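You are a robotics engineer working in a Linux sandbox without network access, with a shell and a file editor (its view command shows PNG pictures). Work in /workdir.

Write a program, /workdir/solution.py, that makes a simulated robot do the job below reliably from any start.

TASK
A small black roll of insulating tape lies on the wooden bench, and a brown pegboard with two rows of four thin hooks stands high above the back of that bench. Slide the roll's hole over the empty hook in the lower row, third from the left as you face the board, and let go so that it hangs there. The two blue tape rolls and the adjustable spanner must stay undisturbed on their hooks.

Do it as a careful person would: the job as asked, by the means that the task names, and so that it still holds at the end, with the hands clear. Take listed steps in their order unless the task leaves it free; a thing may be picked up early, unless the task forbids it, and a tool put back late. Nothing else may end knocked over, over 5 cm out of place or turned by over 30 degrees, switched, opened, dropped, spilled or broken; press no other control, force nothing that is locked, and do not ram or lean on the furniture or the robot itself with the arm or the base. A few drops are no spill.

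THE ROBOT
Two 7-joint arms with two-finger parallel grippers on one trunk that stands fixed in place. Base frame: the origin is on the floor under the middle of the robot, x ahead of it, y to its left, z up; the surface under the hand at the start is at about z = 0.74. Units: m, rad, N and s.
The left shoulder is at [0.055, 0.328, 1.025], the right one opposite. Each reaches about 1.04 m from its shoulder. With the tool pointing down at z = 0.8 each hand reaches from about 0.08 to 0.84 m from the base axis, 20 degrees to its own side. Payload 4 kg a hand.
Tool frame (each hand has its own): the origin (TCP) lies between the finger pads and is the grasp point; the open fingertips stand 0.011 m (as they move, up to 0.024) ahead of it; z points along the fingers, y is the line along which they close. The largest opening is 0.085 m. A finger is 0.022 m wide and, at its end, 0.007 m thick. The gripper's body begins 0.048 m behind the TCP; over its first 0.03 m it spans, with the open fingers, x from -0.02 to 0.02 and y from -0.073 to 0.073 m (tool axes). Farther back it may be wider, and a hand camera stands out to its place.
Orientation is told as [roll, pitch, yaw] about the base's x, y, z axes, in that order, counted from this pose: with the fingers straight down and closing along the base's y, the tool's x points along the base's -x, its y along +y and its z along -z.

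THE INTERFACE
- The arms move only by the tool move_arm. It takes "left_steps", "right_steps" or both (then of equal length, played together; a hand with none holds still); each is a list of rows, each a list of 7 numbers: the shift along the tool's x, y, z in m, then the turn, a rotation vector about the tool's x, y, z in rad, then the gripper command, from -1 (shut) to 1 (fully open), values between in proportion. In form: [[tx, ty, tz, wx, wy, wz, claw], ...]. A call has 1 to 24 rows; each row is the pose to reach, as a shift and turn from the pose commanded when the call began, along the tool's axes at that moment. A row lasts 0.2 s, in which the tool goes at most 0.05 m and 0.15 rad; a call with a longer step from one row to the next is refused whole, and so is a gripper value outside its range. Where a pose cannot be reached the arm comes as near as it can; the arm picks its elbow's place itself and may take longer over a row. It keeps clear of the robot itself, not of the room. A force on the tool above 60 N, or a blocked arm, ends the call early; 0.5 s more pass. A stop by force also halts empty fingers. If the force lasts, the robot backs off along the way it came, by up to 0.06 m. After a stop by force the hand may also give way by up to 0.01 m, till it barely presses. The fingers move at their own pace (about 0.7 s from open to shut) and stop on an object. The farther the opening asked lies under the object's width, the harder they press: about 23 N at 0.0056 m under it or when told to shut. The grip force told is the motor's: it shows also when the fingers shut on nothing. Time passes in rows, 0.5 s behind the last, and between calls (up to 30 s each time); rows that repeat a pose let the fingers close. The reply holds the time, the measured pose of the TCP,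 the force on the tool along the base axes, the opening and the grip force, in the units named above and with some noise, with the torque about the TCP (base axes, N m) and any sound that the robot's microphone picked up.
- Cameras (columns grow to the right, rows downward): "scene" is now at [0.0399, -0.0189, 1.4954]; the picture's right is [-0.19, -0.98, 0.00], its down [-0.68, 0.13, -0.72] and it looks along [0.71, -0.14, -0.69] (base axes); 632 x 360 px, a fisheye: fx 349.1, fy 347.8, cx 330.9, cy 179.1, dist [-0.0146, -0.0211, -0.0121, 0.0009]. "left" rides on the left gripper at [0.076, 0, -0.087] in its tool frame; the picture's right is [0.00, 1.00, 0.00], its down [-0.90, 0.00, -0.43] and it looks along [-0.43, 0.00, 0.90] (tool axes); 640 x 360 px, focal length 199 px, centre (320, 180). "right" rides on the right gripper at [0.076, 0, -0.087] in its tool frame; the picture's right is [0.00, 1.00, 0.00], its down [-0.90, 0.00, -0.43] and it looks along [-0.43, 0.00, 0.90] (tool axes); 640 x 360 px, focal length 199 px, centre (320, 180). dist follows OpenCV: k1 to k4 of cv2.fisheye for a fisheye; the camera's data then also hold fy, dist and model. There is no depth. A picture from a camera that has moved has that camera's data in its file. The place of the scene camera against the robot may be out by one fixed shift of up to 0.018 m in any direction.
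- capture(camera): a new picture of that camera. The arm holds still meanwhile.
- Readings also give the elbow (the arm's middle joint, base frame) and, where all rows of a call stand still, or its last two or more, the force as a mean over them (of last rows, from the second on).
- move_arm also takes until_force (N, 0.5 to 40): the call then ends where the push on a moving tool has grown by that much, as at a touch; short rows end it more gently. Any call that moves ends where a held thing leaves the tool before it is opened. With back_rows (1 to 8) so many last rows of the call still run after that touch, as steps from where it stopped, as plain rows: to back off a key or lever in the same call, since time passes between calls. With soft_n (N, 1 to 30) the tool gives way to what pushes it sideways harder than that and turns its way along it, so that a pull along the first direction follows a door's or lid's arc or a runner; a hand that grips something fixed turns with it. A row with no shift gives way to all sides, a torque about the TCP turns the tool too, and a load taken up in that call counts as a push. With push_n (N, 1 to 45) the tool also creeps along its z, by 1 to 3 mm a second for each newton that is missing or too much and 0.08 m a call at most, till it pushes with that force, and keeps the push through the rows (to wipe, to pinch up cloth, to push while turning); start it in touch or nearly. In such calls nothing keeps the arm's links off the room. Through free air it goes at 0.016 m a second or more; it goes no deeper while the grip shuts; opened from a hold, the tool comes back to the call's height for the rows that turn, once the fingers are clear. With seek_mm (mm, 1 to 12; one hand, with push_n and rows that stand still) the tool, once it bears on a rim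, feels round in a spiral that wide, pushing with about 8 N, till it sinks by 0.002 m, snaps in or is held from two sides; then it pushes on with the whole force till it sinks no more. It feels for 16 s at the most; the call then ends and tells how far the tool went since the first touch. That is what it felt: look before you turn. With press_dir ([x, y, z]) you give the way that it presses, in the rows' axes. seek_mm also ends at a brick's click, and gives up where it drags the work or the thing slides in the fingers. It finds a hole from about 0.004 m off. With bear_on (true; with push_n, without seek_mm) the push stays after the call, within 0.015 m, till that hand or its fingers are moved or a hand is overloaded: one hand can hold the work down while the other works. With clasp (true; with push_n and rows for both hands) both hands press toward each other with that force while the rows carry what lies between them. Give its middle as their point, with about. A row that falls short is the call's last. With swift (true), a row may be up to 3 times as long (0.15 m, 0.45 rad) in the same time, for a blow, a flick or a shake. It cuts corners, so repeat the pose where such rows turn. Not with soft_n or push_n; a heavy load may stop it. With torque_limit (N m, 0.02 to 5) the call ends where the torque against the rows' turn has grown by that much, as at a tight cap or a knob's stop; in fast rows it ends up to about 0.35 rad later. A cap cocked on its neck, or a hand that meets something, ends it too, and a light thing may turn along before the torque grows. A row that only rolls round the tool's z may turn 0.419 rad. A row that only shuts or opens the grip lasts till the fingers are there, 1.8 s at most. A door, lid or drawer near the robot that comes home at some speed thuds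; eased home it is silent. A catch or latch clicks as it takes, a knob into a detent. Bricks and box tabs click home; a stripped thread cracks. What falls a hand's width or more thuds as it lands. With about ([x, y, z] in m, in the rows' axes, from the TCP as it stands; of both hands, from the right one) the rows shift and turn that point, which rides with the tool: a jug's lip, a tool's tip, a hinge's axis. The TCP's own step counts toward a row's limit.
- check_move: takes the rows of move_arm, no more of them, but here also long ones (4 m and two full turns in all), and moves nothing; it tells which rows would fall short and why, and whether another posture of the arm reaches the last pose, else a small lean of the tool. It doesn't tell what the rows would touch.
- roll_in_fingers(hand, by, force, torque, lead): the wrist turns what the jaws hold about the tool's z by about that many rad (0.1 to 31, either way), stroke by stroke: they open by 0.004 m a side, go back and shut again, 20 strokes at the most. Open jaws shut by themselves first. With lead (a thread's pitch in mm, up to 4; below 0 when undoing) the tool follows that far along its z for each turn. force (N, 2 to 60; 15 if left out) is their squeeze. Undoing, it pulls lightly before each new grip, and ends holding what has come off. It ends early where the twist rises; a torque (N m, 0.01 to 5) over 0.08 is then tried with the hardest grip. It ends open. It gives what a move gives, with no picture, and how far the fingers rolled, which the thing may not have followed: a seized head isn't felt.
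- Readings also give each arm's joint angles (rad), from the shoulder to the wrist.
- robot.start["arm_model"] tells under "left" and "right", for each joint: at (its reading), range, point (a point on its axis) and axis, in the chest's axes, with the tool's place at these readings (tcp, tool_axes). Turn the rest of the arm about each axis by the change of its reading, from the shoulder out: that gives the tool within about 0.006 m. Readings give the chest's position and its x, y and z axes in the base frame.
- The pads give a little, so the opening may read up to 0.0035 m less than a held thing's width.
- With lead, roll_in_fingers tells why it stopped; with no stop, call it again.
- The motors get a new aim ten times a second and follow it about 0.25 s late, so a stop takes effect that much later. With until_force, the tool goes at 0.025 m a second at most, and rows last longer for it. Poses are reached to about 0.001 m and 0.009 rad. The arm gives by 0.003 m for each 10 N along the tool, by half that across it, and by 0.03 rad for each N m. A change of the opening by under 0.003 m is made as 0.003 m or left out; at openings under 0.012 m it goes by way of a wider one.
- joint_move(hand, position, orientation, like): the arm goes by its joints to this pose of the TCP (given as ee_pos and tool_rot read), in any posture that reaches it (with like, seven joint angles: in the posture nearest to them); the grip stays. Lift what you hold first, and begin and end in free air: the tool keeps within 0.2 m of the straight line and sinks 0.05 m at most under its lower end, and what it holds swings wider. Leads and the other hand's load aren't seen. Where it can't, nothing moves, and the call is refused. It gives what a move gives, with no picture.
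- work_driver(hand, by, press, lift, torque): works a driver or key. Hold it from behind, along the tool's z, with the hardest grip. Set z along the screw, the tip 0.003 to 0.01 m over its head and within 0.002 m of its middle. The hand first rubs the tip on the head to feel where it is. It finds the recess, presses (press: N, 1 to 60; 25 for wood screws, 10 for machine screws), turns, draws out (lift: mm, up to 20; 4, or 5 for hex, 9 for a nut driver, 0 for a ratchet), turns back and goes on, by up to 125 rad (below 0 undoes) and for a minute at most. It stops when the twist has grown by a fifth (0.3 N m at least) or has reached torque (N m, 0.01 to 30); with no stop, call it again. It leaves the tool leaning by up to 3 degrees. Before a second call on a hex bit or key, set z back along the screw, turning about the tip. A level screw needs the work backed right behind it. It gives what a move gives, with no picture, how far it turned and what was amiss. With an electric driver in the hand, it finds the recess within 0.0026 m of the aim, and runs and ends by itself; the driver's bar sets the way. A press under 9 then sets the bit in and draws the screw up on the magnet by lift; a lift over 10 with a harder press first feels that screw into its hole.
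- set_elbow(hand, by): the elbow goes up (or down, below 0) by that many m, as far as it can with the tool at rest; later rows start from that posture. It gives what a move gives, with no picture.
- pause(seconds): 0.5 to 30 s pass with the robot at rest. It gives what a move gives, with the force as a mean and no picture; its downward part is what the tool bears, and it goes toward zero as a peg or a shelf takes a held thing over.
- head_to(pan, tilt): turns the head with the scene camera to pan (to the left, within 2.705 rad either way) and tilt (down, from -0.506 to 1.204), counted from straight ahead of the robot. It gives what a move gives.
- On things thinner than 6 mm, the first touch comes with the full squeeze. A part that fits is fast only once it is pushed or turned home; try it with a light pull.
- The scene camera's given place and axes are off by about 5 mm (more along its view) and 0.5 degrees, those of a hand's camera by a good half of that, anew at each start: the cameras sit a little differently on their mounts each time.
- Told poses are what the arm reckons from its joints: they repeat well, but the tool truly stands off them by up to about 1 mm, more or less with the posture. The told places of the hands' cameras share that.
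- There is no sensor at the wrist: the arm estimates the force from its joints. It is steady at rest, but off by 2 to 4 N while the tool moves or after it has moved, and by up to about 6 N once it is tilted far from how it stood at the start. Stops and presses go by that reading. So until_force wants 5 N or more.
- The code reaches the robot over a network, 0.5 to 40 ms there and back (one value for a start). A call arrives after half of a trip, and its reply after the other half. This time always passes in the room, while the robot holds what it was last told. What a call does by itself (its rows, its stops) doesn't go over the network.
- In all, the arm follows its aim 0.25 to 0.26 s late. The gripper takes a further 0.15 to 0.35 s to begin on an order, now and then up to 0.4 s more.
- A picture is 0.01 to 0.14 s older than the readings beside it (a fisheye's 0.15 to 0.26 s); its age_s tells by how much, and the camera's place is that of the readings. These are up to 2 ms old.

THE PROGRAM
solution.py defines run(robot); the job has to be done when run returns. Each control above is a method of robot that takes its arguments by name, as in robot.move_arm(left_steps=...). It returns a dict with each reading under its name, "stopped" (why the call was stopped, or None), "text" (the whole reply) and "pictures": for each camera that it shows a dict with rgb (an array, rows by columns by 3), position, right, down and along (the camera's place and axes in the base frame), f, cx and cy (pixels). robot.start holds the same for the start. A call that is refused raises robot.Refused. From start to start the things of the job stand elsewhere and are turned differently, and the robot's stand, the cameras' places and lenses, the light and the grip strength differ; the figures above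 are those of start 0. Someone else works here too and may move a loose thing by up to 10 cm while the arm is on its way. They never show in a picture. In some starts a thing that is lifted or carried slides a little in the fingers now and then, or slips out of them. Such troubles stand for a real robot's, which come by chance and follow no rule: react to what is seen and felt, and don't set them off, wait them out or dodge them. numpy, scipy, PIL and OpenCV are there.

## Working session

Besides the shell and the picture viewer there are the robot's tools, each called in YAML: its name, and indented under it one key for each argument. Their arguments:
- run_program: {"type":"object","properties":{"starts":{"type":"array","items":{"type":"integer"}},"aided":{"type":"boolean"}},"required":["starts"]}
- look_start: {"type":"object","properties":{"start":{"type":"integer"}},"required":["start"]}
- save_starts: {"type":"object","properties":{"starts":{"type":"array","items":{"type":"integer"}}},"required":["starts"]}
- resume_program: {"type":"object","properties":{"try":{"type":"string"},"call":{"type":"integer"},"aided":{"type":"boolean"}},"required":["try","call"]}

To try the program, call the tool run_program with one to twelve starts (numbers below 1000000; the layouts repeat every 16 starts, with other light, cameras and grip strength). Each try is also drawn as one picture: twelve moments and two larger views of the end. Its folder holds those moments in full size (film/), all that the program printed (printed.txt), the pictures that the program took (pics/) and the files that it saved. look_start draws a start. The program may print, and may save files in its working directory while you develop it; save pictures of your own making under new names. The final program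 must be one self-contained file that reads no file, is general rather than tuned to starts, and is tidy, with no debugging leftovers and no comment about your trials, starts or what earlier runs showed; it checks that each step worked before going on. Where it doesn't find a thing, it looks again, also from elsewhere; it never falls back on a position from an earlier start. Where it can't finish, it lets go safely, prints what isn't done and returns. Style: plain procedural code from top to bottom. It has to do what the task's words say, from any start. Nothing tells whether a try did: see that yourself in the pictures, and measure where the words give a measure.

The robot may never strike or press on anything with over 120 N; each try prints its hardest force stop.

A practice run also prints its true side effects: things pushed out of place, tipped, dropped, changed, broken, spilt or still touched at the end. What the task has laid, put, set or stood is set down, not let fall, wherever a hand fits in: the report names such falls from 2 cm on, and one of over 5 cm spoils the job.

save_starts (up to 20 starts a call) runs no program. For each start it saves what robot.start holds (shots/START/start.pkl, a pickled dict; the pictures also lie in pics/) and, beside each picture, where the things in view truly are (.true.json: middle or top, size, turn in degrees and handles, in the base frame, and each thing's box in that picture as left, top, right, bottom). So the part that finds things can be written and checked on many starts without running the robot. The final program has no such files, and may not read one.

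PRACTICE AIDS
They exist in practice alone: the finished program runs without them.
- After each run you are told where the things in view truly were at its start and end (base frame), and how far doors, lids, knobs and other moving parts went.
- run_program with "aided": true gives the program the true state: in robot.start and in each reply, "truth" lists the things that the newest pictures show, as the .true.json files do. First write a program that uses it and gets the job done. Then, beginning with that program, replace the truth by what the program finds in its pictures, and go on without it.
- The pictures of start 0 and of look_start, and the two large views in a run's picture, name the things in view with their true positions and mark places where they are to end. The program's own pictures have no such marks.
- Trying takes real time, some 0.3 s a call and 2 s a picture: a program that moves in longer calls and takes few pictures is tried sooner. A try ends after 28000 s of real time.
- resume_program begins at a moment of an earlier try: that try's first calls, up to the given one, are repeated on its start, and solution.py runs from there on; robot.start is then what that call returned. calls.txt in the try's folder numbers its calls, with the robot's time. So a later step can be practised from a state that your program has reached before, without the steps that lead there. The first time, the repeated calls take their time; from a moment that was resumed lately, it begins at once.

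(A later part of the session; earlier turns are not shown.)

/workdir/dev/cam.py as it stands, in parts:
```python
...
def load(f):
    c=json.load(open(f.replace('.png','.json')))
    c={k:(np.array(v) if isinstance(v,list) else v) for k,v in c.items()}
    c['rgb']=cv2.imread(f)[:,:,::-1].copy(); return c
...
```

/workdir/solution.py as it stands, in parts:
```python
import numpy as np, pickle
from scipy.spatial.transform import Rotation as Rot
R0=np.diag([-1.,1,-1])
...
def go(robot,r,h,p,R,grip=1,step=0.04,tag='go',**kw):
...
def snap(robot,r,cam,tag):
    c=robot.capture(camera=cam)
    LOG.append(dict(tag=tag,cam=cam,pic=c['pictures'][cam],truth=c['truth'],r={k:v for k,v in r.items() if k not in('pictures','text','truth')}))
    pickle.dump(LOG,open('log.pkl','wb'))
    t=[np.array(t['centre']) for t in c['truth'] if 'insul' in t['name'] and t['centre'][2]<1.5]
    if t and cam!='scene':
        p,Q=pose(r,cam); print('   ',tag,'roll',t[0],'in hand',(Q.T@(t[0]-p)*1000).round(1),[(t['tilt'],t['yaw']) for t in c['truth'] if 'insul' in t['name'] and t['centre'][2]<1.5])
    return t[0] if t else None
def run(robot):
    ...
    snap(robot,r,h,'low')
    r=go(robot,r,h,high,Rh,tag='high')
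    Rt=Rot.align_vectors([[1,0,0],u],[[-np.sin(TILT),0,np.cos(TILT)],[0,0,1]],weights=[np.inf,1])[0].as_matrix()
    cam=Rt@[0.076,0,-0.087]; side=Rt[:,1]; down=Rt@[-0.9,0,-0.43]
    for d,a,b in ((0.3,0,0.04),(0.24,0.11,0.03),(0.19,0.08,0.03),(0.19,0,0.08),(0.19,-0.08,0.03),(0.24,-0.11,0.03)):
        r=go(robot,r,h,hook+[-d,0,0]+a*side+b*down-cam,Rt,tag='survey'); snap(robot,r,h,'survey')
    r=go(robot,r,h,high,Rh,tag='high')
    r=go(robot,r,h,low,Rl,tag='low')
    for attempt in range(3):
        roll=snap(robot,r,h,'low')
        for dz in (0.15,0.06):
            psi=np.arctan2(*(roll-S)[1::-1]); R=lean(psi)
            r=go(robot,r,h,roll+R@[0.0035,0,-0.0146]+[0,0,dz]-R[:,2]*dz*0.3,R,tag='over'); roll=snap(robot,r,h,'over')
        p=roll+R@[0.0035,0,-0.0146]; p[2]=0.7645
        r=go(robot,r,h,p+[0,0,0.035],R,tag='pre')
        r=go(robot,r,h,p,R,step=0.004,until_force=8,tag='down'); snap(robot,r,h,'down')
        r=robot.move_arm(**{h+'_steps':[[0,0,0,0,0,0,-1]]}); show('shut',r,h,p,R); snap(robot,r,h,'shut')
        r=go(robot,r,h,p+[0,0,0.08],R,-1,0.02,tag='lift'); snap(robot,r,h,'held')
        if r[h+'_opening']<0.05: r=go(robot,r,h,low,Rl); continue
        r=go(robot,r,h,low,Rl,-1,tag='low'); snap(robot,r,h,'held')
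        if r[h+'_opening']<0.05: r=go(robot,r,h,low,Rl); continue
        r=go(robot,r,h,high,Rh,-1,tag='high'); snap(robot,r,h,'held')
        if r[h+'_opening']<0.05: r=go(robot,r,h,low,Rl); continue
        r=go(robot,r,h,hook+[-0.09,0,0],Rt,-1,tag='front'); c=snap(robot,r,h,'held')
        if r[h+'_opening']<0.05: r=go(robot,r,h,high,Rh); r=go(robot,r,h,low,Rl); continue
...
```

View /workdir/dev/a.png

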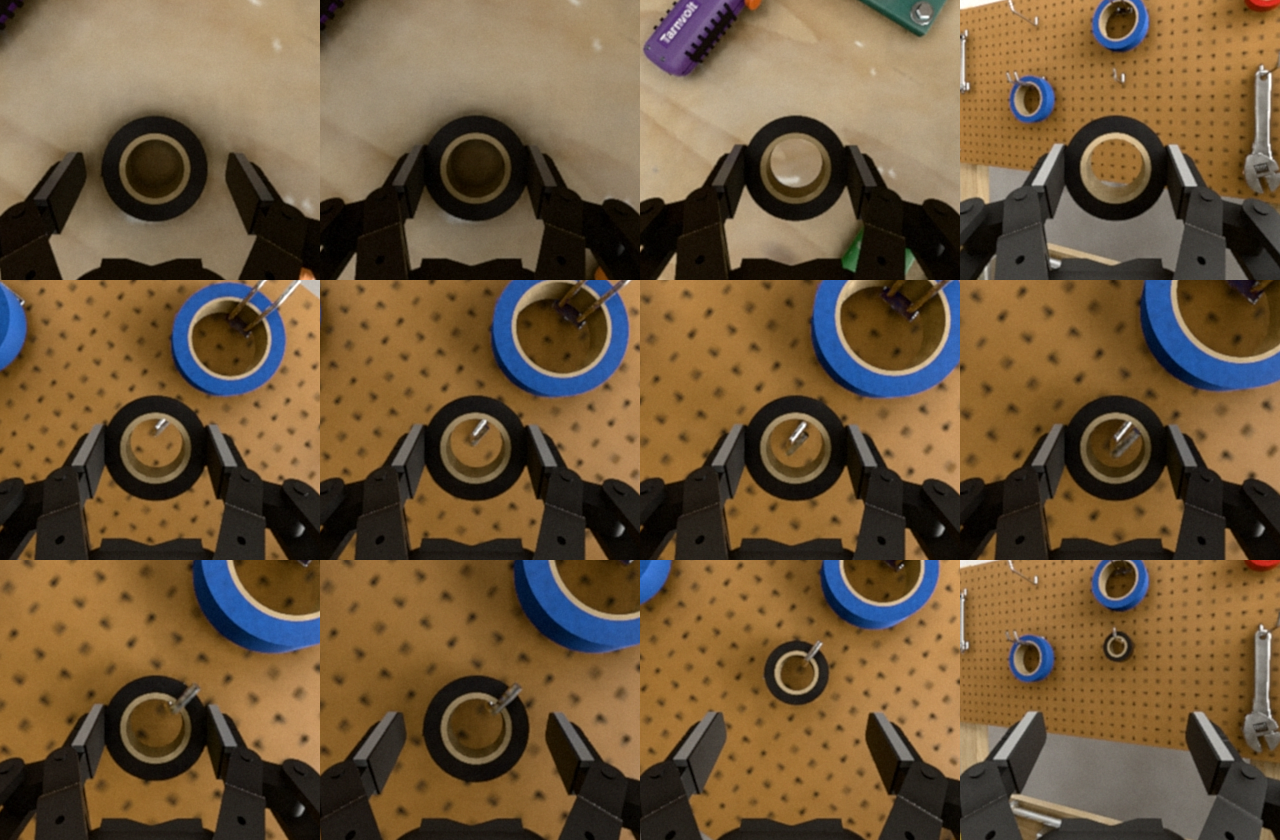

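```bash
cd /workdir; python3 - <<'EOF'
s=open('solution.py').read()
s=s.replace("import numpy as np, pickle\n","import numpy as np, pickle, builtins\ndef print(*a):\n    with open('log.txt','a') as f: builtins.print(*a,file=f)\n")
s=s.replace("""        r=go(robot,r,h,p+[0,0,0.035],R,tag='pre')
        r=go(robot,r,h,p,R,step=0.004,until_force=8,tag='down'); snap(robot,r,h,'down')
""","""        r=go(robot,r,h,p+[0,0,0.03],R,tag='pre'); again=snap(robot,r,h,'pre')
        if again is None or np.linalg.norm(again-roll)>0.004: r=go(robot,r,h,p+[0,0,0.2],R); continue
        r=go(robot,r,h,p,R,step=0.004,until_force=8,tag='down'); again=snap(robot,r,h,'down')
        if again is None or np.linalg.norm(again-roll)>0.008 or r['stopped']: r=go(robot,r,h,p+[0,0,0.2],R); continue
""").replace("range(3)","range(4)").replace("        for dz in (0.15,0.06):","        if roll is None or roll[2]>0.752 or roll[2]<0.74: break\n        for dz in (0.15,0.06):")
open('solution.py','w').write(s)
EOF
```

```text
(no output)
```

run_program:
  starts: [4,9,12,6,8,19,26,29]
  aided: true

```text
start 4: the program ran to its end; ended at 66 s after 58 calls; force stops 0; side effects: none; picture: runs/008_start4/film.png
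truly, at the start (base frame, m): insulating tape middle [0.596, -0.159, 0.749], turned 165.0 degrees; bottom third pegboard hook top [0.964, -0.064, 1.426], turned -90.0 degrees; masking tape middle [0.974, -0.064, 1.542], turned 80.0 degrees; masking tape middle [0.974, 0.164, 1.389], turned 79.0 degrees; adjustable spanner middle [0.984, -0.32, 1.328], turned -175.0 degrees; ground jumper middle [0.422, -0.344, 0.748], turned -89.0 degrees; ground jumper middle [0.422, -0.297, 0.748], turned -88.0 degrees; ground jumper middle [0.422, -0.391, 0.748], turned -92.0 degrees; ground jumper middle [0.422, -0.25, 0.748], turned -93.0 degrees; battery pack middle [0.54, 0.28, 0.773], turned -84.0 degrees; spanner middle [0.522, -0.44, 0.744], turned 8.0 degrees; battery pack middle [0.55, 0.165, 0.773], turned -97.0 degrees; tag press lever middle [0.796, 0.451, 1.076], turned to -0.0 degrees (shut 0.0, open 70.0)
truly, at the end (base frame, m): insulating tape middle [0.968, -0.064, 1.409], turned -179.0 degrees; bottom third pegboard hook top [0.964, -0.064, 1.426], turned -90.0 degrees; masking tape middle [0.974, -0.064, 1.542], turned 80.0 degrees; masking tape middle [0.974, 0.164, 1.389], turned 79.0 degrees; adjustable spanner middle [0.984, -0.32, 1.328], turned -175.0 degrees; lug crimper lever middle [0.796, -0.179, 1.076], turned to -0.0 degrees (shut 0.0, open 70.0); lug crimper ram middle [0.8, -0.11, 0.97], slid to -0.0 (shut 0.0, open 0.057); battery pack middle [0.54, 0.28, 0.773], turned -84.0 degrees; insulating tape middle [0.979, -0.318, 1.561], turned 80.0 degrees; battery pack middle [0.55, 0.165, 0.773], turned -97.0 degrees; tag press lever middle [0.796, 0.451, 1.076], turned to -0.0 degrees (shut 0.0, open 70.0)
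truly, parts that move: tag press lever turns from 0 (shut) to 70 (open) degrees: -0 at the start, -0 to -0 on the way, -0 at the end; lug crimper lever turns from 0 (shut) to 70 (open) degrees: -0 at the start, -0 to -0 on the way, -0 at the end; lug crimper ram slides from 0 (shut) to 57 (open) mm: -0 at the start, -0 to -0 on the way, -0 at the end; cordless screwdriver trigger slides from 0 (shut) to 4 (open) mm: -0 at the start, -0 to -0 on the way, -0 at the end; depth test block left screw slides from 0 (shut) to 18 (open) mm: 0 at the start, 0 to 0 on the way, 0 at the end; depth test block middle screw slides from 0 (shut) to 18 (open) mm: 0 at the start, 0 to 0 on the way, 0 at the end; cordless screwdriver direction switch turns from 0 (shut) to 50 (open) degrees: -0 at the start, -0 to -0 on the way, -0 at the end

start 9: the program ran to its end; ended at 68 s after 58 calls; force stops 0; side effects: none; picture: runs/008_start9/film.png
truly, at the start (base frame, m): insulating tape middle [0.717, -0.211, 0.749], turned -47.0 degrees; bottom third pegboard hook top [0.964, -0.014, 1.426], turned -90.0 degrees; masking tape middle [0.974, -0.014, 1.542], turned 80.0 degrees; masking tape middle [0.974, 0.214, 1.389], turned 79.0 degrees; adjustable spanner middle [0.984, -0.27, 1.328], turned -175.0 degrees; battery pack middle [0.54, 0.33, 0.773], turned -84.0 degrees; battery pack middle [0.55, 0.215, 0.773], turned -97.0 degrees; ground jumper middle [0.57, -0.305, 0.748], turned -92.0 degrees; ground jumper middle [0.57, -0.258, 0.748], turned -89.0 degrees; ground jumper middle [0.57, -0.211, 0.748], turned -88.0 degrees
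truly, at the end (base frame, m): insulating tape middle [0.968, -0.015, 1.409], turned -84.0 degrees; bottom third pegboard hook top [0.964, -0.014, 1.426], turned -90.0 degrees; masking tape middle [0.974, -0.014, 1.542], turned 80.0 degrees; masking tape middle [0.974, 0.214, 1.389], turned 79.0 degrees; adjustable spanner middle [0.984, -0.27, 1.328], turned -175.0 degrees; lug crimper lever middle [0.796, -0.129, 1.076], turned to -0.0 degrees (shut 0.0, open 70.0); lug crimper ram middle [0.8, -0.06, 0.97], slid to -0.0 (shut 0.0, open 0.057); battery pack middle [0.54, 0.33, 0.773], turned -84.0 degrees; insulating tape middle [0.979, -0.268, 1.561], turned 80.0 degrees; battery pack middle [0.55, 0.215, 0.773], turned -97.0 degrees
truly, parts that move: lug crimper lever turns from 0 (shut) to 70 (open) degrees: -0 at the start, -0 to -0 on the way, -0 at the end; lug crimper ram slides from 0 (shut) to 57 (open) mm: -0 at the start, -0 to -0 on the way, -0 at the end; cordless screwdriver trigger slides from 0 (shut) to 4 (open) mm: -0 at the start, -0 to -0 on the way, -0 at the end; depth test block left screw slides from 0 (shut) to 18 (open) mm: 0 at the start, 0 to 0 on the way, 0 at the end; depth test block middle screw slides from 0 (shut) to 18 (open) mm: 0 at the start, 0 to 0 on the way, 0 at the end; depth test block right screw slides from 0 (shut) to 18 (open) mm: 0 at the start, 0 to 0 on the way, 0 at the end; cordless screwdriver direction switch turns from 0 (shut) to 50 (open) degrees: -0 at the start, -0 to -0 on the way, -0 at the end

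start 12: the program ran to its end; ended at 63 s after 58 calls; force stops 0; side effects: none; picture: runs/008_start12/film.png
truly, at the start (base frame, m): insulating tape middle [0.595, -0.185, 0.749], turned 35.0 degrees; bottom third pegboard hook top [0.964, -0.064, 1.426], turned -90.0 degrees; masking tape middle [0.974, -0.064, 1.542], turned 80.0 degrees; masking tape middle [0.974, 0.164, 1.389], turned 79.0 degrees; adjustable spanner middle [0.984, -0.32, 1.328], turned -175.0 degrees; ground jumper middle [0.414, -0.344, 0.748], turned -89.0 degrees; ground jumper middle [0.414, -0.297, 0.748], turned -88.0 degrees; ground jumper middle [0.414, -0.391, 0.748], turned -92.0 degrees; ground jumper middle [0.414, -0.25, 0.748], turned -93.0 degrees; battery pack middle [0.54, 0.28, 0.773], turned -84.0 degrees; spanner middle [0.514, -0.44, 0.744], turned 8.0 degrees; battery pack middle [0.55, 0.165, 0.773], turned -97.0 degrees; tag press lever middle [0.796, 0.451, 1.076], turned to -0.0 degrees (shut 0.0, open 70.0)
truly, at the end (base frame, m): insulating tape middle [0.968, -0.064, 1.409], turned 87.0 degrees; bottom third pegboard hook top [0.964, -0.064, 1.426], turned -90.0 degrees; masking tape middle [0.974, -0.064, 1.542], turned 80.0 degrees; masking tape middle [0.974, 0.164, 1.389], turned 79.0 degrees; adjustable spanner middle [0.984, -0.32, 1.328], turned -175.0 degrees; lug crimper lever middle [0.796, -0.179, 1.076], turned to -0.0 degrees (shut 0.0, open 70.0); lug crimper ram middle [0.8, -0.11, 0.97], slid to -0.0 (shut 0.0, open 0.057); battery pack middle [0.54, 0.28, 0.773], turned -84.0 degrees; insulating tape middle [0.979, -0.318, 1.561], turned 80.0 degrees; battery pack middle [0.55, 0.165, 0.773], turned -97.0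 degrees; tag press lever middle [0.796, 0.451, 1.076], turned to -0.0 degrees (shut 0.0, open 70.0)
truly, parts that move: tag press lever turns from 0 (shut) to 70 (open) degrees: -0 at the start, -0 to -0 on the way, -0 at the end; lug crimper lever turns from 0 (shut) to 70 (open) degrees: -0 at the start, -0 to -0 on the way, -0 at the end; lug crimper ram slides from 0 (shut) to 57 (open) mm: -0 at the start, -0 to -0 on the way, -0 at the end; cordless screwdriver trigger slides from 0 (shut) to 4 (open) mm: -0 at the start, -0 to -0 on the way, -0 at the end; depth test block left screw slides from 0 (shut) to 18 (open) mm: 0 at the start, 0 to 0 on the way, 0 at the end; depth test block middle screw slides from 0 (shut) to 18 (open) mm: 0 at the start, 0 to 0 on the way, 0 at the end; cordless screwdriver direction switch turns from 0 (shut) to 50 (open) degrees: -0 at the start, -0 to -0 on the way, -0 at the end

start 6: the program ran to its end; ended at 68 s after 58 calls; force stops 0; side effects: none; picture: runs/008_start6/film.png
truly, at the start (base frame, m): insulating tape middle [0.523, -0.122, 0.749], turned -76.0 degrees; bottom third pegboard hook top [0.964, -0.064, 1.426], turned -90.0 degrees; masking tape middle [0.974, -0.064, 1.542], turned 80.0 degrees; masking tape middle [0.974, 0.164, 1.389], turned 79.0 degrees; adjustable spanner middle [0.984, -0.32, 1.328], turned -175.0 degrees; ground jumper middle [0.444, -0.344, 0.748], turned -89.0 degrees; ground jumper middle [0.444, -0.297, 0.748], turned -88.0 degrees; ground jumper middle [0.444, -0.391, 0.748], turned -92.0 degrees; ground jumper middle [0.444, -0.25, 0.748], turned -93.0 degrees; battery pack middle [0.54, 0.28, 0.773], turned -84.0 degrees; battery pack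 middle [0.55, 0.165, 0.773], turned -97.0 degrees; spanner middle [0.544, -0.44, 0.744], turned 8.0 degrees; tag press lever middle [0.796, 0.451, 1.076], turned to -0.0 degrees (shut 0.0, open 70.0)
truly, at the end (base frame, m): insulating tape middle [0.968, -0.064, 1.409], turned -90.0 degrees; bottom third pegboard hook top [0.964, -0.064, 1.426], turned -90.0 degrees; masking tape middle [0.974, -0.064, 1.542], turned 80.0 degrees; masking tape middle [0.974, 0.164, 1.389], turned 79.0 degrees; adjustable spanner middle [0.984, -0.32, 1.328], turned -175.0 degrees; lug crimper lever middle [0.796, -0.179, 1.076], turned to -0.0 degrees (shut 0.0, open 70.0); lug crimper ram middle [0.8, -0.11, 0.97], slid to -0.0 (shut 0.0, open 0.057); battery pack middle [0.54, 0.28, 0.773], turned -84.0 degrees; insulating tape middle [0.979, -0.318, 1.561], turned 80.0 degrees; battery pack middle [0.55, 0.165, 0.773], turned -97.0 degrees; tag press lever middle [0.796, 0.451, 1.076], turned to -0.0 degrees (shut 0.0, open 70.0)
truly, parts that move: tag press lever turns from 0 (shut) to 70 (open) degrees: -0 at the start, -0 to -0 on the way, -0 at the end; lug crimper lever turns from 0 (shut) to 70 (open) degrees: -0 at the start, -0 to -0 on the way, -0 at the end; lug crimper ram slides from 0 (shut) to 57 (open) mm: -0 at the start, -0 to -0 on the way, -0 at the end; cordless screwdriver trigger slides from 0 (shut) to 4 (open) mm: -0 at the start, -0 to -0 on the way, -0 at the end; cordless screwdriver direction switch turns from 0 (shut) to 50 (open) degrees: -0 at the start, -0 to -0 on the way, -0 at the end; depth test block left screw slides from 0 (shut) to 18 (open) mm: 0 at the start, 0 to 0 on the way, 0 at the end

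start 8: the program ran to its end; ended at 67 s after 58 calls; force stops 0; side effects: none; picture: runs/008_start8/film.png
truly, at the start (base frame, m): insulating tape middle [0.56, -0.095, 0.749], turned -43.0 degrees; bottom third pegboard hook top [0.964, 0.036, 1.426], turned -90.0 degrees; masking tape middle [0.974, 0.036, 1.542], turned 80.0 degrees; masking tape middle [0.974, 0.264, 1.389], turned 79.0 degrees; adjustable spanner middle [0.984, -0.22, 1.328], turned -175.0 degrees; battery pack middle [0.54, 0.38, 0.773], turned -84.0 degrees; battery pack middle [0.55, 0.265, 0.773], turned -97.0 degrees; ground jumper middle [0.57, -0.323, 0.748], turned -92.0 degrees; ground jumper middle [0.57, -0.276, 0.748], turned -89.0 degrees; ground jumper middle [0.57, -0.229, 0.748], turned -88.0 degrees
truly, at the end (base frame, m): insulating tape middle [0.967, 0.036, 1.409], turned -87.0 degrees; bottom third pegboard hook top [0.964, 0.036, 1.426], turned -90.0 degrees; masking tape middle [0.974, 0.036, 1.542], turned 80.0 degrees; masking tape middle [0.974, 0.264, 1.389], turned 79.0 degrees; adjustable spanner middle [0.984, -0.22, 1.328], turned -175.0 degrees; lug crimper lever middle [0.796, -0.079, 1.076], turned to -0.0 degrees (shut 0.0, open 70.0); lug crimper ram middle [0.8, -0.01, 0.97], slid to -0.0 (shut 0.0, open 0.057); ground jumper middle [0.57, -0.323, 0.748], turned -92.0 degrees; ground jumper middle [0.57, -0.276, 0.748], turned -89.0 degrees; ground jumper middle [0.57, -0.229, 0.748], turned -88.0 degrees
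truly, parts that move: cordless screwdriver trigger slides from 0 (shut) to 4 (open) mm: -0 at the start, -0 to -0 on the way, -0 at the end; lug crimper ram slides from 0 (shut) to 57 (open) mm: -0 at the start, -0 to -0 on the way, -0 at the end; lug crimper lever turns from 0 (shut) to 70 (open) degrees: -0 at the start, -0 to -0 on the way, -0 at the end; cordless screwdriver direction switch turns from 0 (shut) to 50 (open) degrees: -0 at the start, -0 to -0 on the way, -0 at the end

start 19: the program ran to its end; ended at 65 s after 58 calls; force stops 0; side effects: none; picture: runs/008_start19/film.png
truly, at the start (base frame, m): insulating tape middle [0.471, -0.119, 0.749], turned -27.0 degrees; bottom third pegboard hook top [0.964, -0.064, 1.426], turned -90.0 degrees; masking tape middle [0.974, -0.064, 1.542], turned 80.0 degrees; masking tape middle [0.974, 0.164, 1.389], turned 79.0 degrees; adjustable spanner middle [0.984, -0.32, 1.328], turned -175.0 degrees; battery pack middle [0.54, 0.28, 0.773], turned -84.0 degrees; ground jumper middle [0.526, -0.344, 0.748], turned -89.0 degrees; ground jumper middle [0.526, -0.297, 0.748], turned -88.0 degrees; ground jumper middle [0.526, -0.391, 0.748], turned -92.0 degrees; ground jumper middle [0.526, -0.25, 0.748], turned -93.0 degrees; battery pack middle [0.55, 0.165, 0.773], turned -97.0 degrees; tag press lever middle [0.796, 0.451, 1.076], turned to -0.0 degrees (shut 0.0, open 70.0)
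truly, at the end (base frame, m): insulating tape middle [0.969, -0.064, 1.409], turned -84.0 degrees; bottom third pegboard hook top [0.964, -0.064, 1.426], turned -90.0 degrees; masking tape middle [0.974, -0.064, 1.542], turned 80.0 degrees; masking tape middle [0.974, 0.164, 1.389], turned 79.0 degrees; adjustable spanner middle [0.984, -0.32, 1.328], turned -175.0 degrees; lug crimper lever middle [0.796, -0.179, 1.076], turned to -0.0 degrees (shut 0.0, open 70.0); lug crimper ram middle [0.8, -0.11, 0.97], slid to -0.0 (shut 0.0, open 0.057); battery pack middle [0.54, 0.28, 0.773], turned -84.0 degrees; insulating tape middle [0.979, -0.318, 1.561], turned 80.0 degrees; battery pack middle [0.55, 0.165, 0.773], turned -97.0 degrees; tag press lever middle [0.796, 0.451, 1.076], turned to -0.0 degrees (shut 0.0, open 70.0)
truly, parts that move: tag press lever turns from 0 (shut) to 70 (open) degrees: -0 at the start, -0 to -0 on the way, -0 at the end; lug crimper lever turns from 0 (shut) to 70 (open) degrees: -0 at the start, -0 to -0 on the way, -0 at the end; lug crimper ram slides from 0 (shut) to 57 (open) mm: -0 at the start, -0 to -0 on the way, -0 at the end; cordless screwdriver trigger slides from 0 (shut) to 4 (open) mm: -0 at the start, -0 to -0 on the way, -0 at the end; cordless screwdriver direction switch turns from 0 (shut) to 50 (open) degrees: -0 at the start, -0 to -0 on the way, -0 at the end

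start 26: the program ran to its end; ended at 65 s after 58 calls; force stops 0; side effects: none; picture: runs/008_start26/film.png
truly, at the start (base frame, m): insulating tape middle [0.588, -0.069, 0.749], turned -109.0 degrees; bottom third pegboard hook top [0.964, -0.014, 1.426], turned -90.0 degrees; masking tape middle [0.974, -0.014, 1.542], turned 80.0 degrees; masking tape middle [0.974, 0.214, 1.389], turned 79.0 degrees; adjustable spanner middle [0.984, -0.27, 1.328], turned -175.0 degrees; battery pack middle [0.54, 0.33, 0.773], turned -84.0 degrees; ground jumper middle [0.514, -0.341, 0.748], turned -92.0 degrees; ground jumper middle [0.514, -0.294, 0.748], turned -89.0 degrees; ground jumper middle [0.514, -0.247, 0.748], turned -88.0 degrees; battery pack middle [0.55, 0.215, 0.773], turned -97.0 degrees; ground jumper middle [0.514, -0.2, 0.748], turned -93.0 degrees
truly, at the end (base frame, m): insulating tape middle [0.969, -0.014, 1.409], turned -92.0 degrees; bottom third pegboard hook top [0.964, -0.014, 1.426], turned -90.0 degrees; masking tape middle [0.974, -0.014, 1.542], turned 80.0 degrees; masking tape middle [0.974, 0.214, 1.389], turned 79.0 degrees; adjustable spanner middle [0.984, -0.27, 1.328], turned -175.0 degrees; lug crimper lever middle [0.796, -0.129, 1.076], turned to -0.0 degrees (shut 0.0, open 70.0); lug crimper ram middle [0.8, -0.06, 0.97], slid to -0.0 (shut 0.0, open 0.057); battery pack middle [0.54, 0.33, 0.773], turned -84.0 degrees; insulating tape middle [0.979, -0.268, 1.561], turned 80.0 degrees; battery pack middle [0.55, 0.215, 0.773], turned -97.0 degrees
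truly, parts that move: lug crimper lever turns from 0 (shut) to 70 (open) degrees: -0 at the start, -0 to -0 on the way, -0 at the end; lug crimper ram slides from 0 (shut) to 57 (open) mm: -0 at the start, -0 to -0 on the way, -0 at the end; cordless screwdriver trigger slides from 0 (shut) to 4 (open) mm: -0 at the start, -0 to -0 on the way, -0 at the end; depth test block left screw slides from 0 (shut) to 18 (open) mm: 0 at the start, 0 to 0 on the way, 0 at the end; cordless screwdriver direction switch turns from 0 (shut) to 50 (open) degrees: -0 at the start, -0 to -0 on the way, -0 at the end

start 29: the program ran to its end; ended at 72 s after 58 calls; force stops 0; side effects: none; picture: runs/008_start29/film.png
truly, at the start (base frame, m): insulating tape middle [0.554, -0.152, 0.749], turned 171.0 degrees; bottom third pegboard hook top [0.964, -0.064, 1.426], turned -90.0 degrees; masking tape middle [0.974, -0.064, 1.542], turned 80.0 degrees; masking tape middle [0.974, 0.164, 1.389], turned 79.0 degrees; adjustable spanner middle [0.984, -0.32, 1.328], turned -175.0 degrees; battery pack middle [0.54, 0.28, 0.773], turned -84.0 degrees; ground jumper middle [0.528, -0.344, 0.748], turned -89.0 degrees; ground jumper middle [0.528, -0.297, 0.748], turned -88.0 degrees; ground jumper middle [0.528, -0.391, 0.748], turned -92.0 degrees; ground jumper middle [0.528, -0.25, 0.748], turned -93.0 degrees; battery pack middle [0.55, 0.165, 0.773], turned -97.0 degrees; tag press lever middle [0.796, 0.451, 1.076], turned to -0.0 degrees (shut 0.0, open 70.0)
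truly, at the end (base frame, m): insulating tape middle [0.968, -0.064, 1.409], turned -100.0 degrees; bottom third pegboard hook top [0.964, -0.064, 1.426], turned -90.0 degrees; masking tape middle [0.974, -0.064, 1.542], turned 80.0 degrees; masking tape middle [0.974, 0.164, 1.389], turned 79.0 degrees; adjustable spanner middle [0.984, -0.32, 1.328], turned -175.0 degrees; lug crimper lever middle [0.796, -0.179, 1.076], turned to -0.0 degrees (shut 0.0, open 70.0); lug crimper ram middle [0.8, -0.11, 0.97], slid to -0.0 (shut 0.0, open 0.057); battery pack middle [0.54, 0.28, 0.773], turned -84.0 degrees; insulating tape middle [0.979, -0.318, 1.561], turned 80.0 degrees; battery pack middle [0.55, 0.165, 0.773], turned -97.0 degrees; tag press lever middle [0.796, 0.451, 1.076], turned to -0.0 degrees (shut 0.0, open 70.0)
truly, parts that move: tag press lever turns from 0 (shut) to 70 (open) degrees: -0 at the start, -0 to -0 on the way, -0 at the end; lug crimper lever turns from 0 (shut) to 70 (open) degrees: -0 at the start, -0 to -0 on the way, -0 at the end; lug crimper ram slides from 0 (shut) to 57 (open) mm: -0 at the start, -0 to -0 on the way, -0 at the end; cordless screwdriver trigger slides from 0 (shut) to 4 (open) mm: -0 at the start, -0 to -0 on the way, -0 at the end; depth test block left screw slides from 0 (shut) to 18 (open) mm: 0 at the start, 0 to 0 on the way, 0 at the end; cordless screwdriver direction switch turns from 0 (shut) to 50 (open) degrees: -0 at the start, -0 to -0 on the way, -0 at the end
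```

```bash
cd /workdir; cp solution.py dev/aided.py; for s in 4 9 12 6 8 19 26 29; do echo "== $s"; grep -E "^ +(shut|held|in|lowered) " runs/008_start$s/log.txt | sed -E 's/.*in hand//' | tr -s ' ' | sed -n '1p;2p;5p;9p' | tr '\n' '|'; echo;  grep -E "^(lower|down) " runs/008_start$s/log.txt | cut -c1-175; done; python3 -c "
import pickle,cv2,numpy as np,glob
rows=[]
for f in sorted(glob.glob('runs/008_*/log.pkl'))[:8]:
    L=pickle.load(open(f,'rb'))
    rows.append(np.hstack([L[i]['pic']['rgb'][70:290,200:440,::-1] for i in (5,11,18)]))
cv2.imwrite('dev/a.png',np.vstack([np.hstack(rows[i:i+2]) for i in range(0,8,2)]))
"
```

```text
== 4
 [-3.7 -0.1 14.5] [(0, 165.0)]| [-4.2 -0.2 15.1] [(0, 165.0)]| [-3.4 -0.3 15.7] [(90, -93.0)]| [-4. -0.2 15.1] [(90, -60.0)]|
down 33.1 [ 0.593 -0.16   0.764] [-0.1 -0.1  0. ] [ 0.001  0.002 -0.   ] [ 0.3   0.77 -0.01  1.92  0.06  0.02 -0.06] [1.4, -0.3, 1.6] 0.0852 0.1 None []
lower 58.5 [ 0.953 -0.066  1.401] [-0.3  0.   5.7] [ 0.005 -0.002  0.001] [ 0.35  0.89  0.17  0.66 -0.13 -0.34  0.62] [-1.9, -0.3, 2.2] 0.0621 41.8 stopped in row 23 (right ha
== 9
 [-4.1 -0.4 15.5] [(0, -47.0)]| [-3.7 0.2 15. ] [(1, -47.0)]| [-3.9 1.1 16.2] [(90, -90.0)]| [-3.5 1.3 15.9] [(90, -90.0)]|
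down 36.9 [ 0.714 -0.212  0.764] [ 0.4 -0.5  0.3] [ 0.003 -0.002 -0.   ] [ 0.15  0.91 -0.05  1.54  0.11  0.26 -0.09] [0.8, -0.5, 1.2] 0.0852 0.0 None []
lower 60.9 [ 0.953 -0.015  1.401] [-0.3  0.3  5.6] [ 0.002  0.    -0.001] [ 0.52  0.97  0.66  0.53 -0.14 -0.2   0.3 ] [-0.6, 0.9, 0.1] 0.062 43.5 stopped in row 22 (right hand
== 12
 [-4.3 -0.6 14.6] [(0, 35.0)]| [-4.4 -0. 14.7] [(0, 34.0)]| [-3.7 -1. 14.5] [(90, 90.0)]| [-4.3 -0.9 14.6] [(90, 90.0)]|
down 32.3 [ 0.592 -0.186  0.764] [0.8 0.6 0.1] [0.007 0.    0.007] [ 0.24  0.76 -0.02  1.95 -0.07 -0.    0.09] [-1.3, -0.9, 1.4] 0.0853 0.0 None []
lower 55.8 [ 0.954 -0.066  1.402] [-1.5  0.6  5.7] [-0.001 -0.003  0.001] [ 0.39  0.9   0.29  0.65 -0.1  -0.32  0.5 ] [3.8, -1.3, 4.9] 0.0608 42.4 stopped in row 23 (right han
== 6
 [-3.6 -0. 15.6] [(0, -76.0)]| [-2.8 0.1 15.5] [(0, -76.0)]| [-2.4 -0.3 15.7] [(90, -90.0)]| [-2.4 0.1 15.8] [(90, -90.0)]|
down 35.5 [ 0.52  -0.123  0.764] [-0.3 -0.2 -0.3] [-0.001  0.003  0.   ] [ 0.46  0.71  0.06  2.11  0.32 -0.12 -0.33] [2.5, -0.5, 0.3] 0.0851 0.1 None []
lower 60.4 [ 0.954 -0.067  1.4  ] [-1.6 -0.4  5.4] [-0.003 -0.006  0.001] [ 0.52  0.94  0.79  0.68 -0.02 -0.33 -0.  ] [2.6, 5.2, 8.0] 0.0599 21.5 None []
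== 8
 [-2.6 -0.2 14. ] [(0, -44.0)]| [-2.9 0.7 14.5] [(0, -44.0)]| [-5.6 0.6 12.5] [(91, -91.0)]| [-9.3 0.8 9.9] [(94, -96.0)]|
down 36.2 [ 0.558 -0.093  0.764] [-0.4  0.1 -0.8] [0.003 0.001 0.006] [ 0.7   0.89 -0.    1.58  0.03  0.24 -0.03] [0.1, 0.2, 2.7] 0.0851 0.0 None []
lower 60.0 [0.955 0.036 1.404] [-0.2 -1.1  9.8] [-0.001 -0.005  0.002] [ 0.42  0.94  0.32  0.53 -0.2  -0.23  0.62] [-1.1, -2.4, 2.8] 0.0599 18.6 stopped in row 20 (left hand):
== 19
 [-4.4 -0.2 15.5] [(0, -27.0)]| [-4.5 -0.2 14.6] [(0, -26.0)]| [-4.2 -0.4 15.1] [(90, -90.0)]| [-4.4 -0. 14.9] [(90, -91.0)]|
down 34.1 [ 0.468 -0.12   0.764] [0.6 0.2 0.2] [ 0.003 -0.    -0.   ] [ 0.54  0.68  0.1   2.26  0.27 -0.24 -0.28] [-0.2, 0.4, -0.1] 0.0851 0.1 None []
lower 58.2 [ 0.954 -0.066  1.402] [-1.1 -0.4  5.4] [-0.    -0.004 -0.002] [ 0.47  0.92  0.57  0.67 -0.07 -0.32  0.23] [0.5, 0.6, 0.8] 0.0616 38.7 stopped in row 22 (right hand
== 26
 [-2.6 0.7 15. ] [(0, -109.0)]| [-3. -0.1 14.9] [(0, -109.0)]| [-2.9 0.6 15.3] [(90, -90.0)]| [-3.7 0.3 16.1] [(90, -90.0)]|
down 34.1 [ 0.585 -0.07   0.764] [-0.1 -0.6  0.2] [ 0.005 -0.005  0.004] [ 0.44  0.8  -0.02  1.84  0.14  0.06 -0.12] [-0.9, -1.2, -0.2] 0.0852 0.1 None []
lower 58.4 [ 0.954 -0.016  1.401] [-0.5  0.8  5.4] [-0.    -0.002 -0.003] [ 0.5   0.97  0.6   0.52 -0.18 -0.2   0.38] [-3.0, -1.8, -0.9] 0.06 42.3 stopped in row 22 (right han
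== 29
 [-3.4 -0.2 14.9] [(0, 171.0)]| [-2.9 0.3 15.1] [(0, 171.0)]| [-4.1 0.1 14.7] [(90, -89.0)]| [-3.8 -0.3 15.7] [(90, -91.0)]|
down 37.9 [ 0.551 -0.153  0.764] [-0.4  0.7  0.4] [ 0.004 -0.004 -0.004] [ 0.38  0.73  0.04  2.06  0.34 -0.09 -0.36] [1.0, 0.1, -2.2] 0.0852 0.2 None []
lower 63.5 [ 0.954 -0.065  1.402] [-1.4 -0.2  5. ] [ 0.005 -0.009  0.004] [ 0.52  0.95  0.78  0.67 -0.04 -0.33  0.01] [2.9, 1.3, 6.3] 0.0605 19.1 None []
```

View /workdir/dev/a.png

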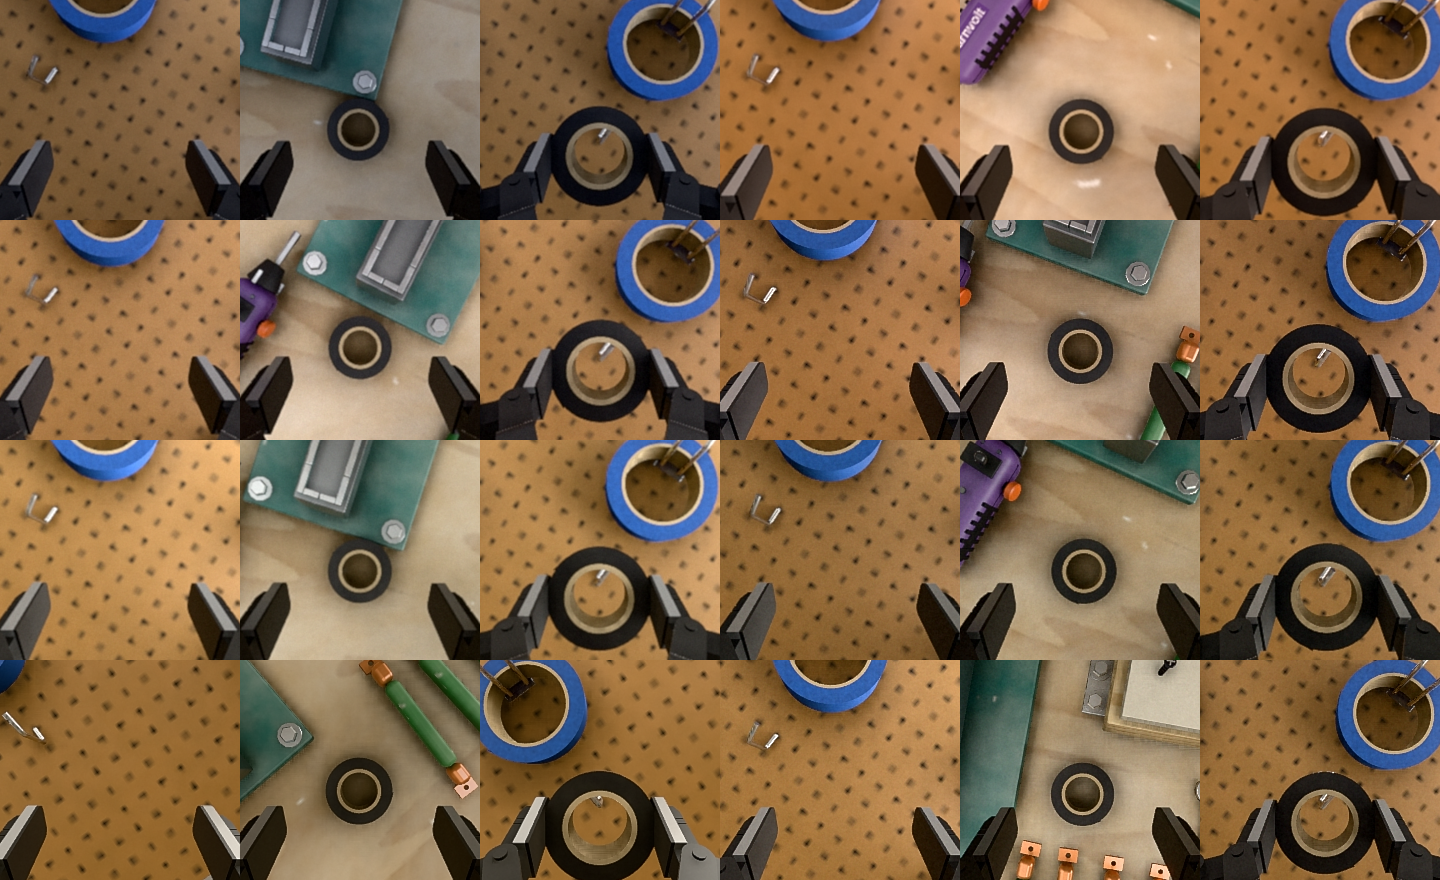

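```bash
cd /workdir; grep -A32 -E "^shut" runs/008_start8/log.txt | sed -E 's/\[\]$//; s/stopped in row ([0-9]+).*/STOP \1/' | tr -s ' ' | awk '/^ /{print; next}{n=NF; print $1,$2,$(n-5),$(n-4),$(n-3),$(n-2),$(n-1),$n}' | cut -c1-120; python3 -c "
import pickle,cv2,numpy as np,glob
L=pickle.load(open('runs/008_start8/log.pkl','rb'))
cv2.imwrite('dev/a.png',np.hstack([cv2.resize(L[i]['pic']['rgb'][150:310,240:400,::-1],None,fx=1.6,fy=1.6,interpolation=cv2.INTER_CUBIC) for i in (17,20,21,22,23,24)]))
"
```

```text
shut 38.2 [0.0, 0.2, 2.9] 0.0619 22.5 None
 shut roll [ 0.56 -0.095 0.75 ] in hand [-2.6 -0.2 14. ] [(0, -44.0)]
lift 39.7 [0.8, 0.0, 0.6] 0.0619 22.5 None
 held roll [ 0.56 -0.096 0.831] in hand [-2.9 0.7 14.5] [(0, -44.0)]
low 42.5 [1.3, -1.0, -0.1] 0.0613 21.3 None
 held roll [0.491 0.19 1.05 ] in hand [-3.3 0.3 15. ] [(1, -28.0)]
high 45.4 [-1.9, -1.6, 0.3] 0.0608 20.9 None
 held roll [0.701 0.12 1.329] in hand [-3.2 0.7 15. ] [(88, -99.0)]
front 47.3 [-1.1, -1.6, 1.1] 0.0599 19.1 None
 held roll [0.888 0.035 1.425] in hand [-5.6 0.6 12.5] [(91, -91.0)]
front 48.6 [-1.8, -2.3, 0.1] 0.0599 18.8 None
 held roll [0.919 0.036 1.432] in hand [-5.3 0.6 12.8] [(91, -91.0)]
front 49.5 [-1.9, -2.3, 0.2] 0.0599 18.6 None
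 held roll [0.925 0.036 1.43 ] in hand [-5.9 0.5 13.3] [(91, -92.0)]
in 52.3 [-2.4, -2.6, 0.1] 0.0599 18.7 None
 in roll [0.946 0.039 1.429] in hand [-9.3 0.3 10.6] [(94, -96.0)]
in 55.4 [-2.2, -2.8, 1.6] 0.0599 18.9 None
 in roll [0.968 0.038 1.422] in hand [-9.3 0.8 9.9] [(94, -96.0)]
lower 60.0 -2.4, 2.8] 0.0599 18.6 STOP 20
 lowered roll [0.968 0.038 1.411] in hand [-9.1 -0.3 10. ] [(94, -96.0)]
open 61.3 [-1.3, -2.1, 1.1] 0.0851 0.1 None
 open roll [0.967 0.037 1.409] in hand [-9.1 2.9 8.8] [(87, -87.0)]
back 63.5 [-0.3, -4.1, 0.2] 0.0851 0.0 None
 hung roll [0.967 0.036 1.409] in hand [-9. 2.3 89.8] [(87, -87.0)]
high 65.2 [-0.3, -3.7, 0.9] 0.0851 0.2 None
 hung roll [0.967 0.036 1.409] in hand [-3.680e+01 -1.000e-01 3.033e+02] [(87, -87.0)]
```

View /workdir/dev/a.png

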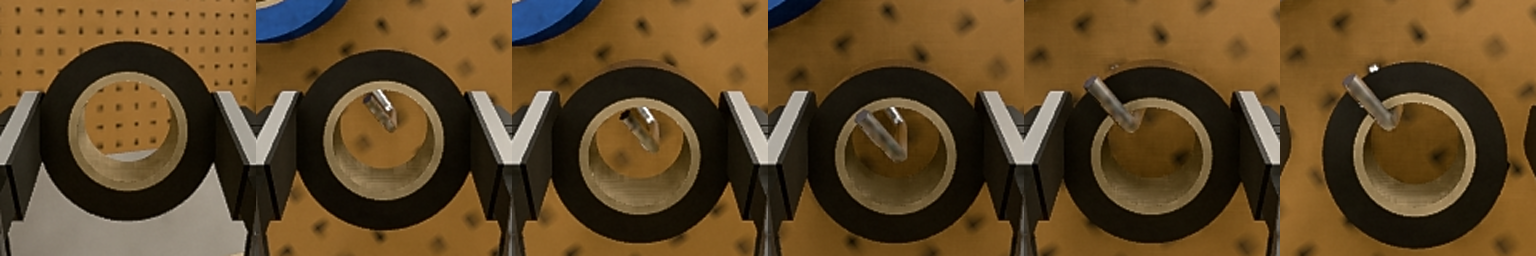

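save_starts:
  starts: [23,39,55,71,87,103,119,135,151,167,35,51,67,83,99,115,131,147,163,179]

```text
shots/23: start.pkl, pics/000_scene.true.json, pics/000_right.true.json, pics/000_left.true.json
shots/39: start.pkl, pics/000_scene.true.json, pics/000_right.true.json, pics/000_left.true.json
shots/55: start.pkl, pics/000_scene.true.json, pics/000_right.true.json, pics/000_left.true.json
shots/71: start.pkl, pics/000_scene.true.json, pics/000_right.true.json, pics/000_left.true.json
shots/87: start.pkl, pics/000_scene.true.json, pics/000_right.true.json, pics/000_left.true.json
shots/103: start.pkl, pics/000_scene.true.json, pics/000_right.true.json, pics/000_left.true.json
shots/119: start.pkl, pics/000_scene.true.json, pics/000_right.true.json, pics/000_left.true.json
shots/135: start.pkl, pics/000_scene.true.json, pics/000_right.true.json, pics/000_left.true.json
shots/151: start.pkl, pics/000_scene.true.json, pics/000_right.true.json, pics/000_left.true.json
shots/167: start.pkl, pics/000_scene.true.json, pics/000_right.true.json, pics/000_left.true.json
shots/35: start.pkl, pics/000_scene.true.json, pics/000_right.true.json, pics/000_left.true.json
shots/51: start.pkl, pics/000_scene.true.json, pics/000_right.true.json, pics/000_left.true.json
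shots/67: start.pkl, pics/000_scene.true.json, pics/000_right.true.json, pics/000_left.true.json
shots/83: start.pkl, pics/000_scene.true.json, pics/000_right.true.json, pics/000_left.true.json
shots/99: start.pkl, pics/000_scene.true.json, pics/000_right.true.json, pics/000_left.true.json
shots/115: start.pkl, pics/000_scene.true.json, pics/000_right.true.json, pics/000_left.true.json
shots/131: start.pkl, pics/000_scene.true.json, pics/000_right.true.json, pics/000_left.true.json
shots/147: start.pkl, pics/000_scene.true.json, pics/000_right.true.json, pics/000_left.true.json
shots/163: start.pkl, pics/000_scene.true.json, pics/000_right.true.json, pics/000_left.true.json
shots/179: start.pkl, pics/000_scene.true.json, pics/000_right.true.json, pics/000_left.true.json
```

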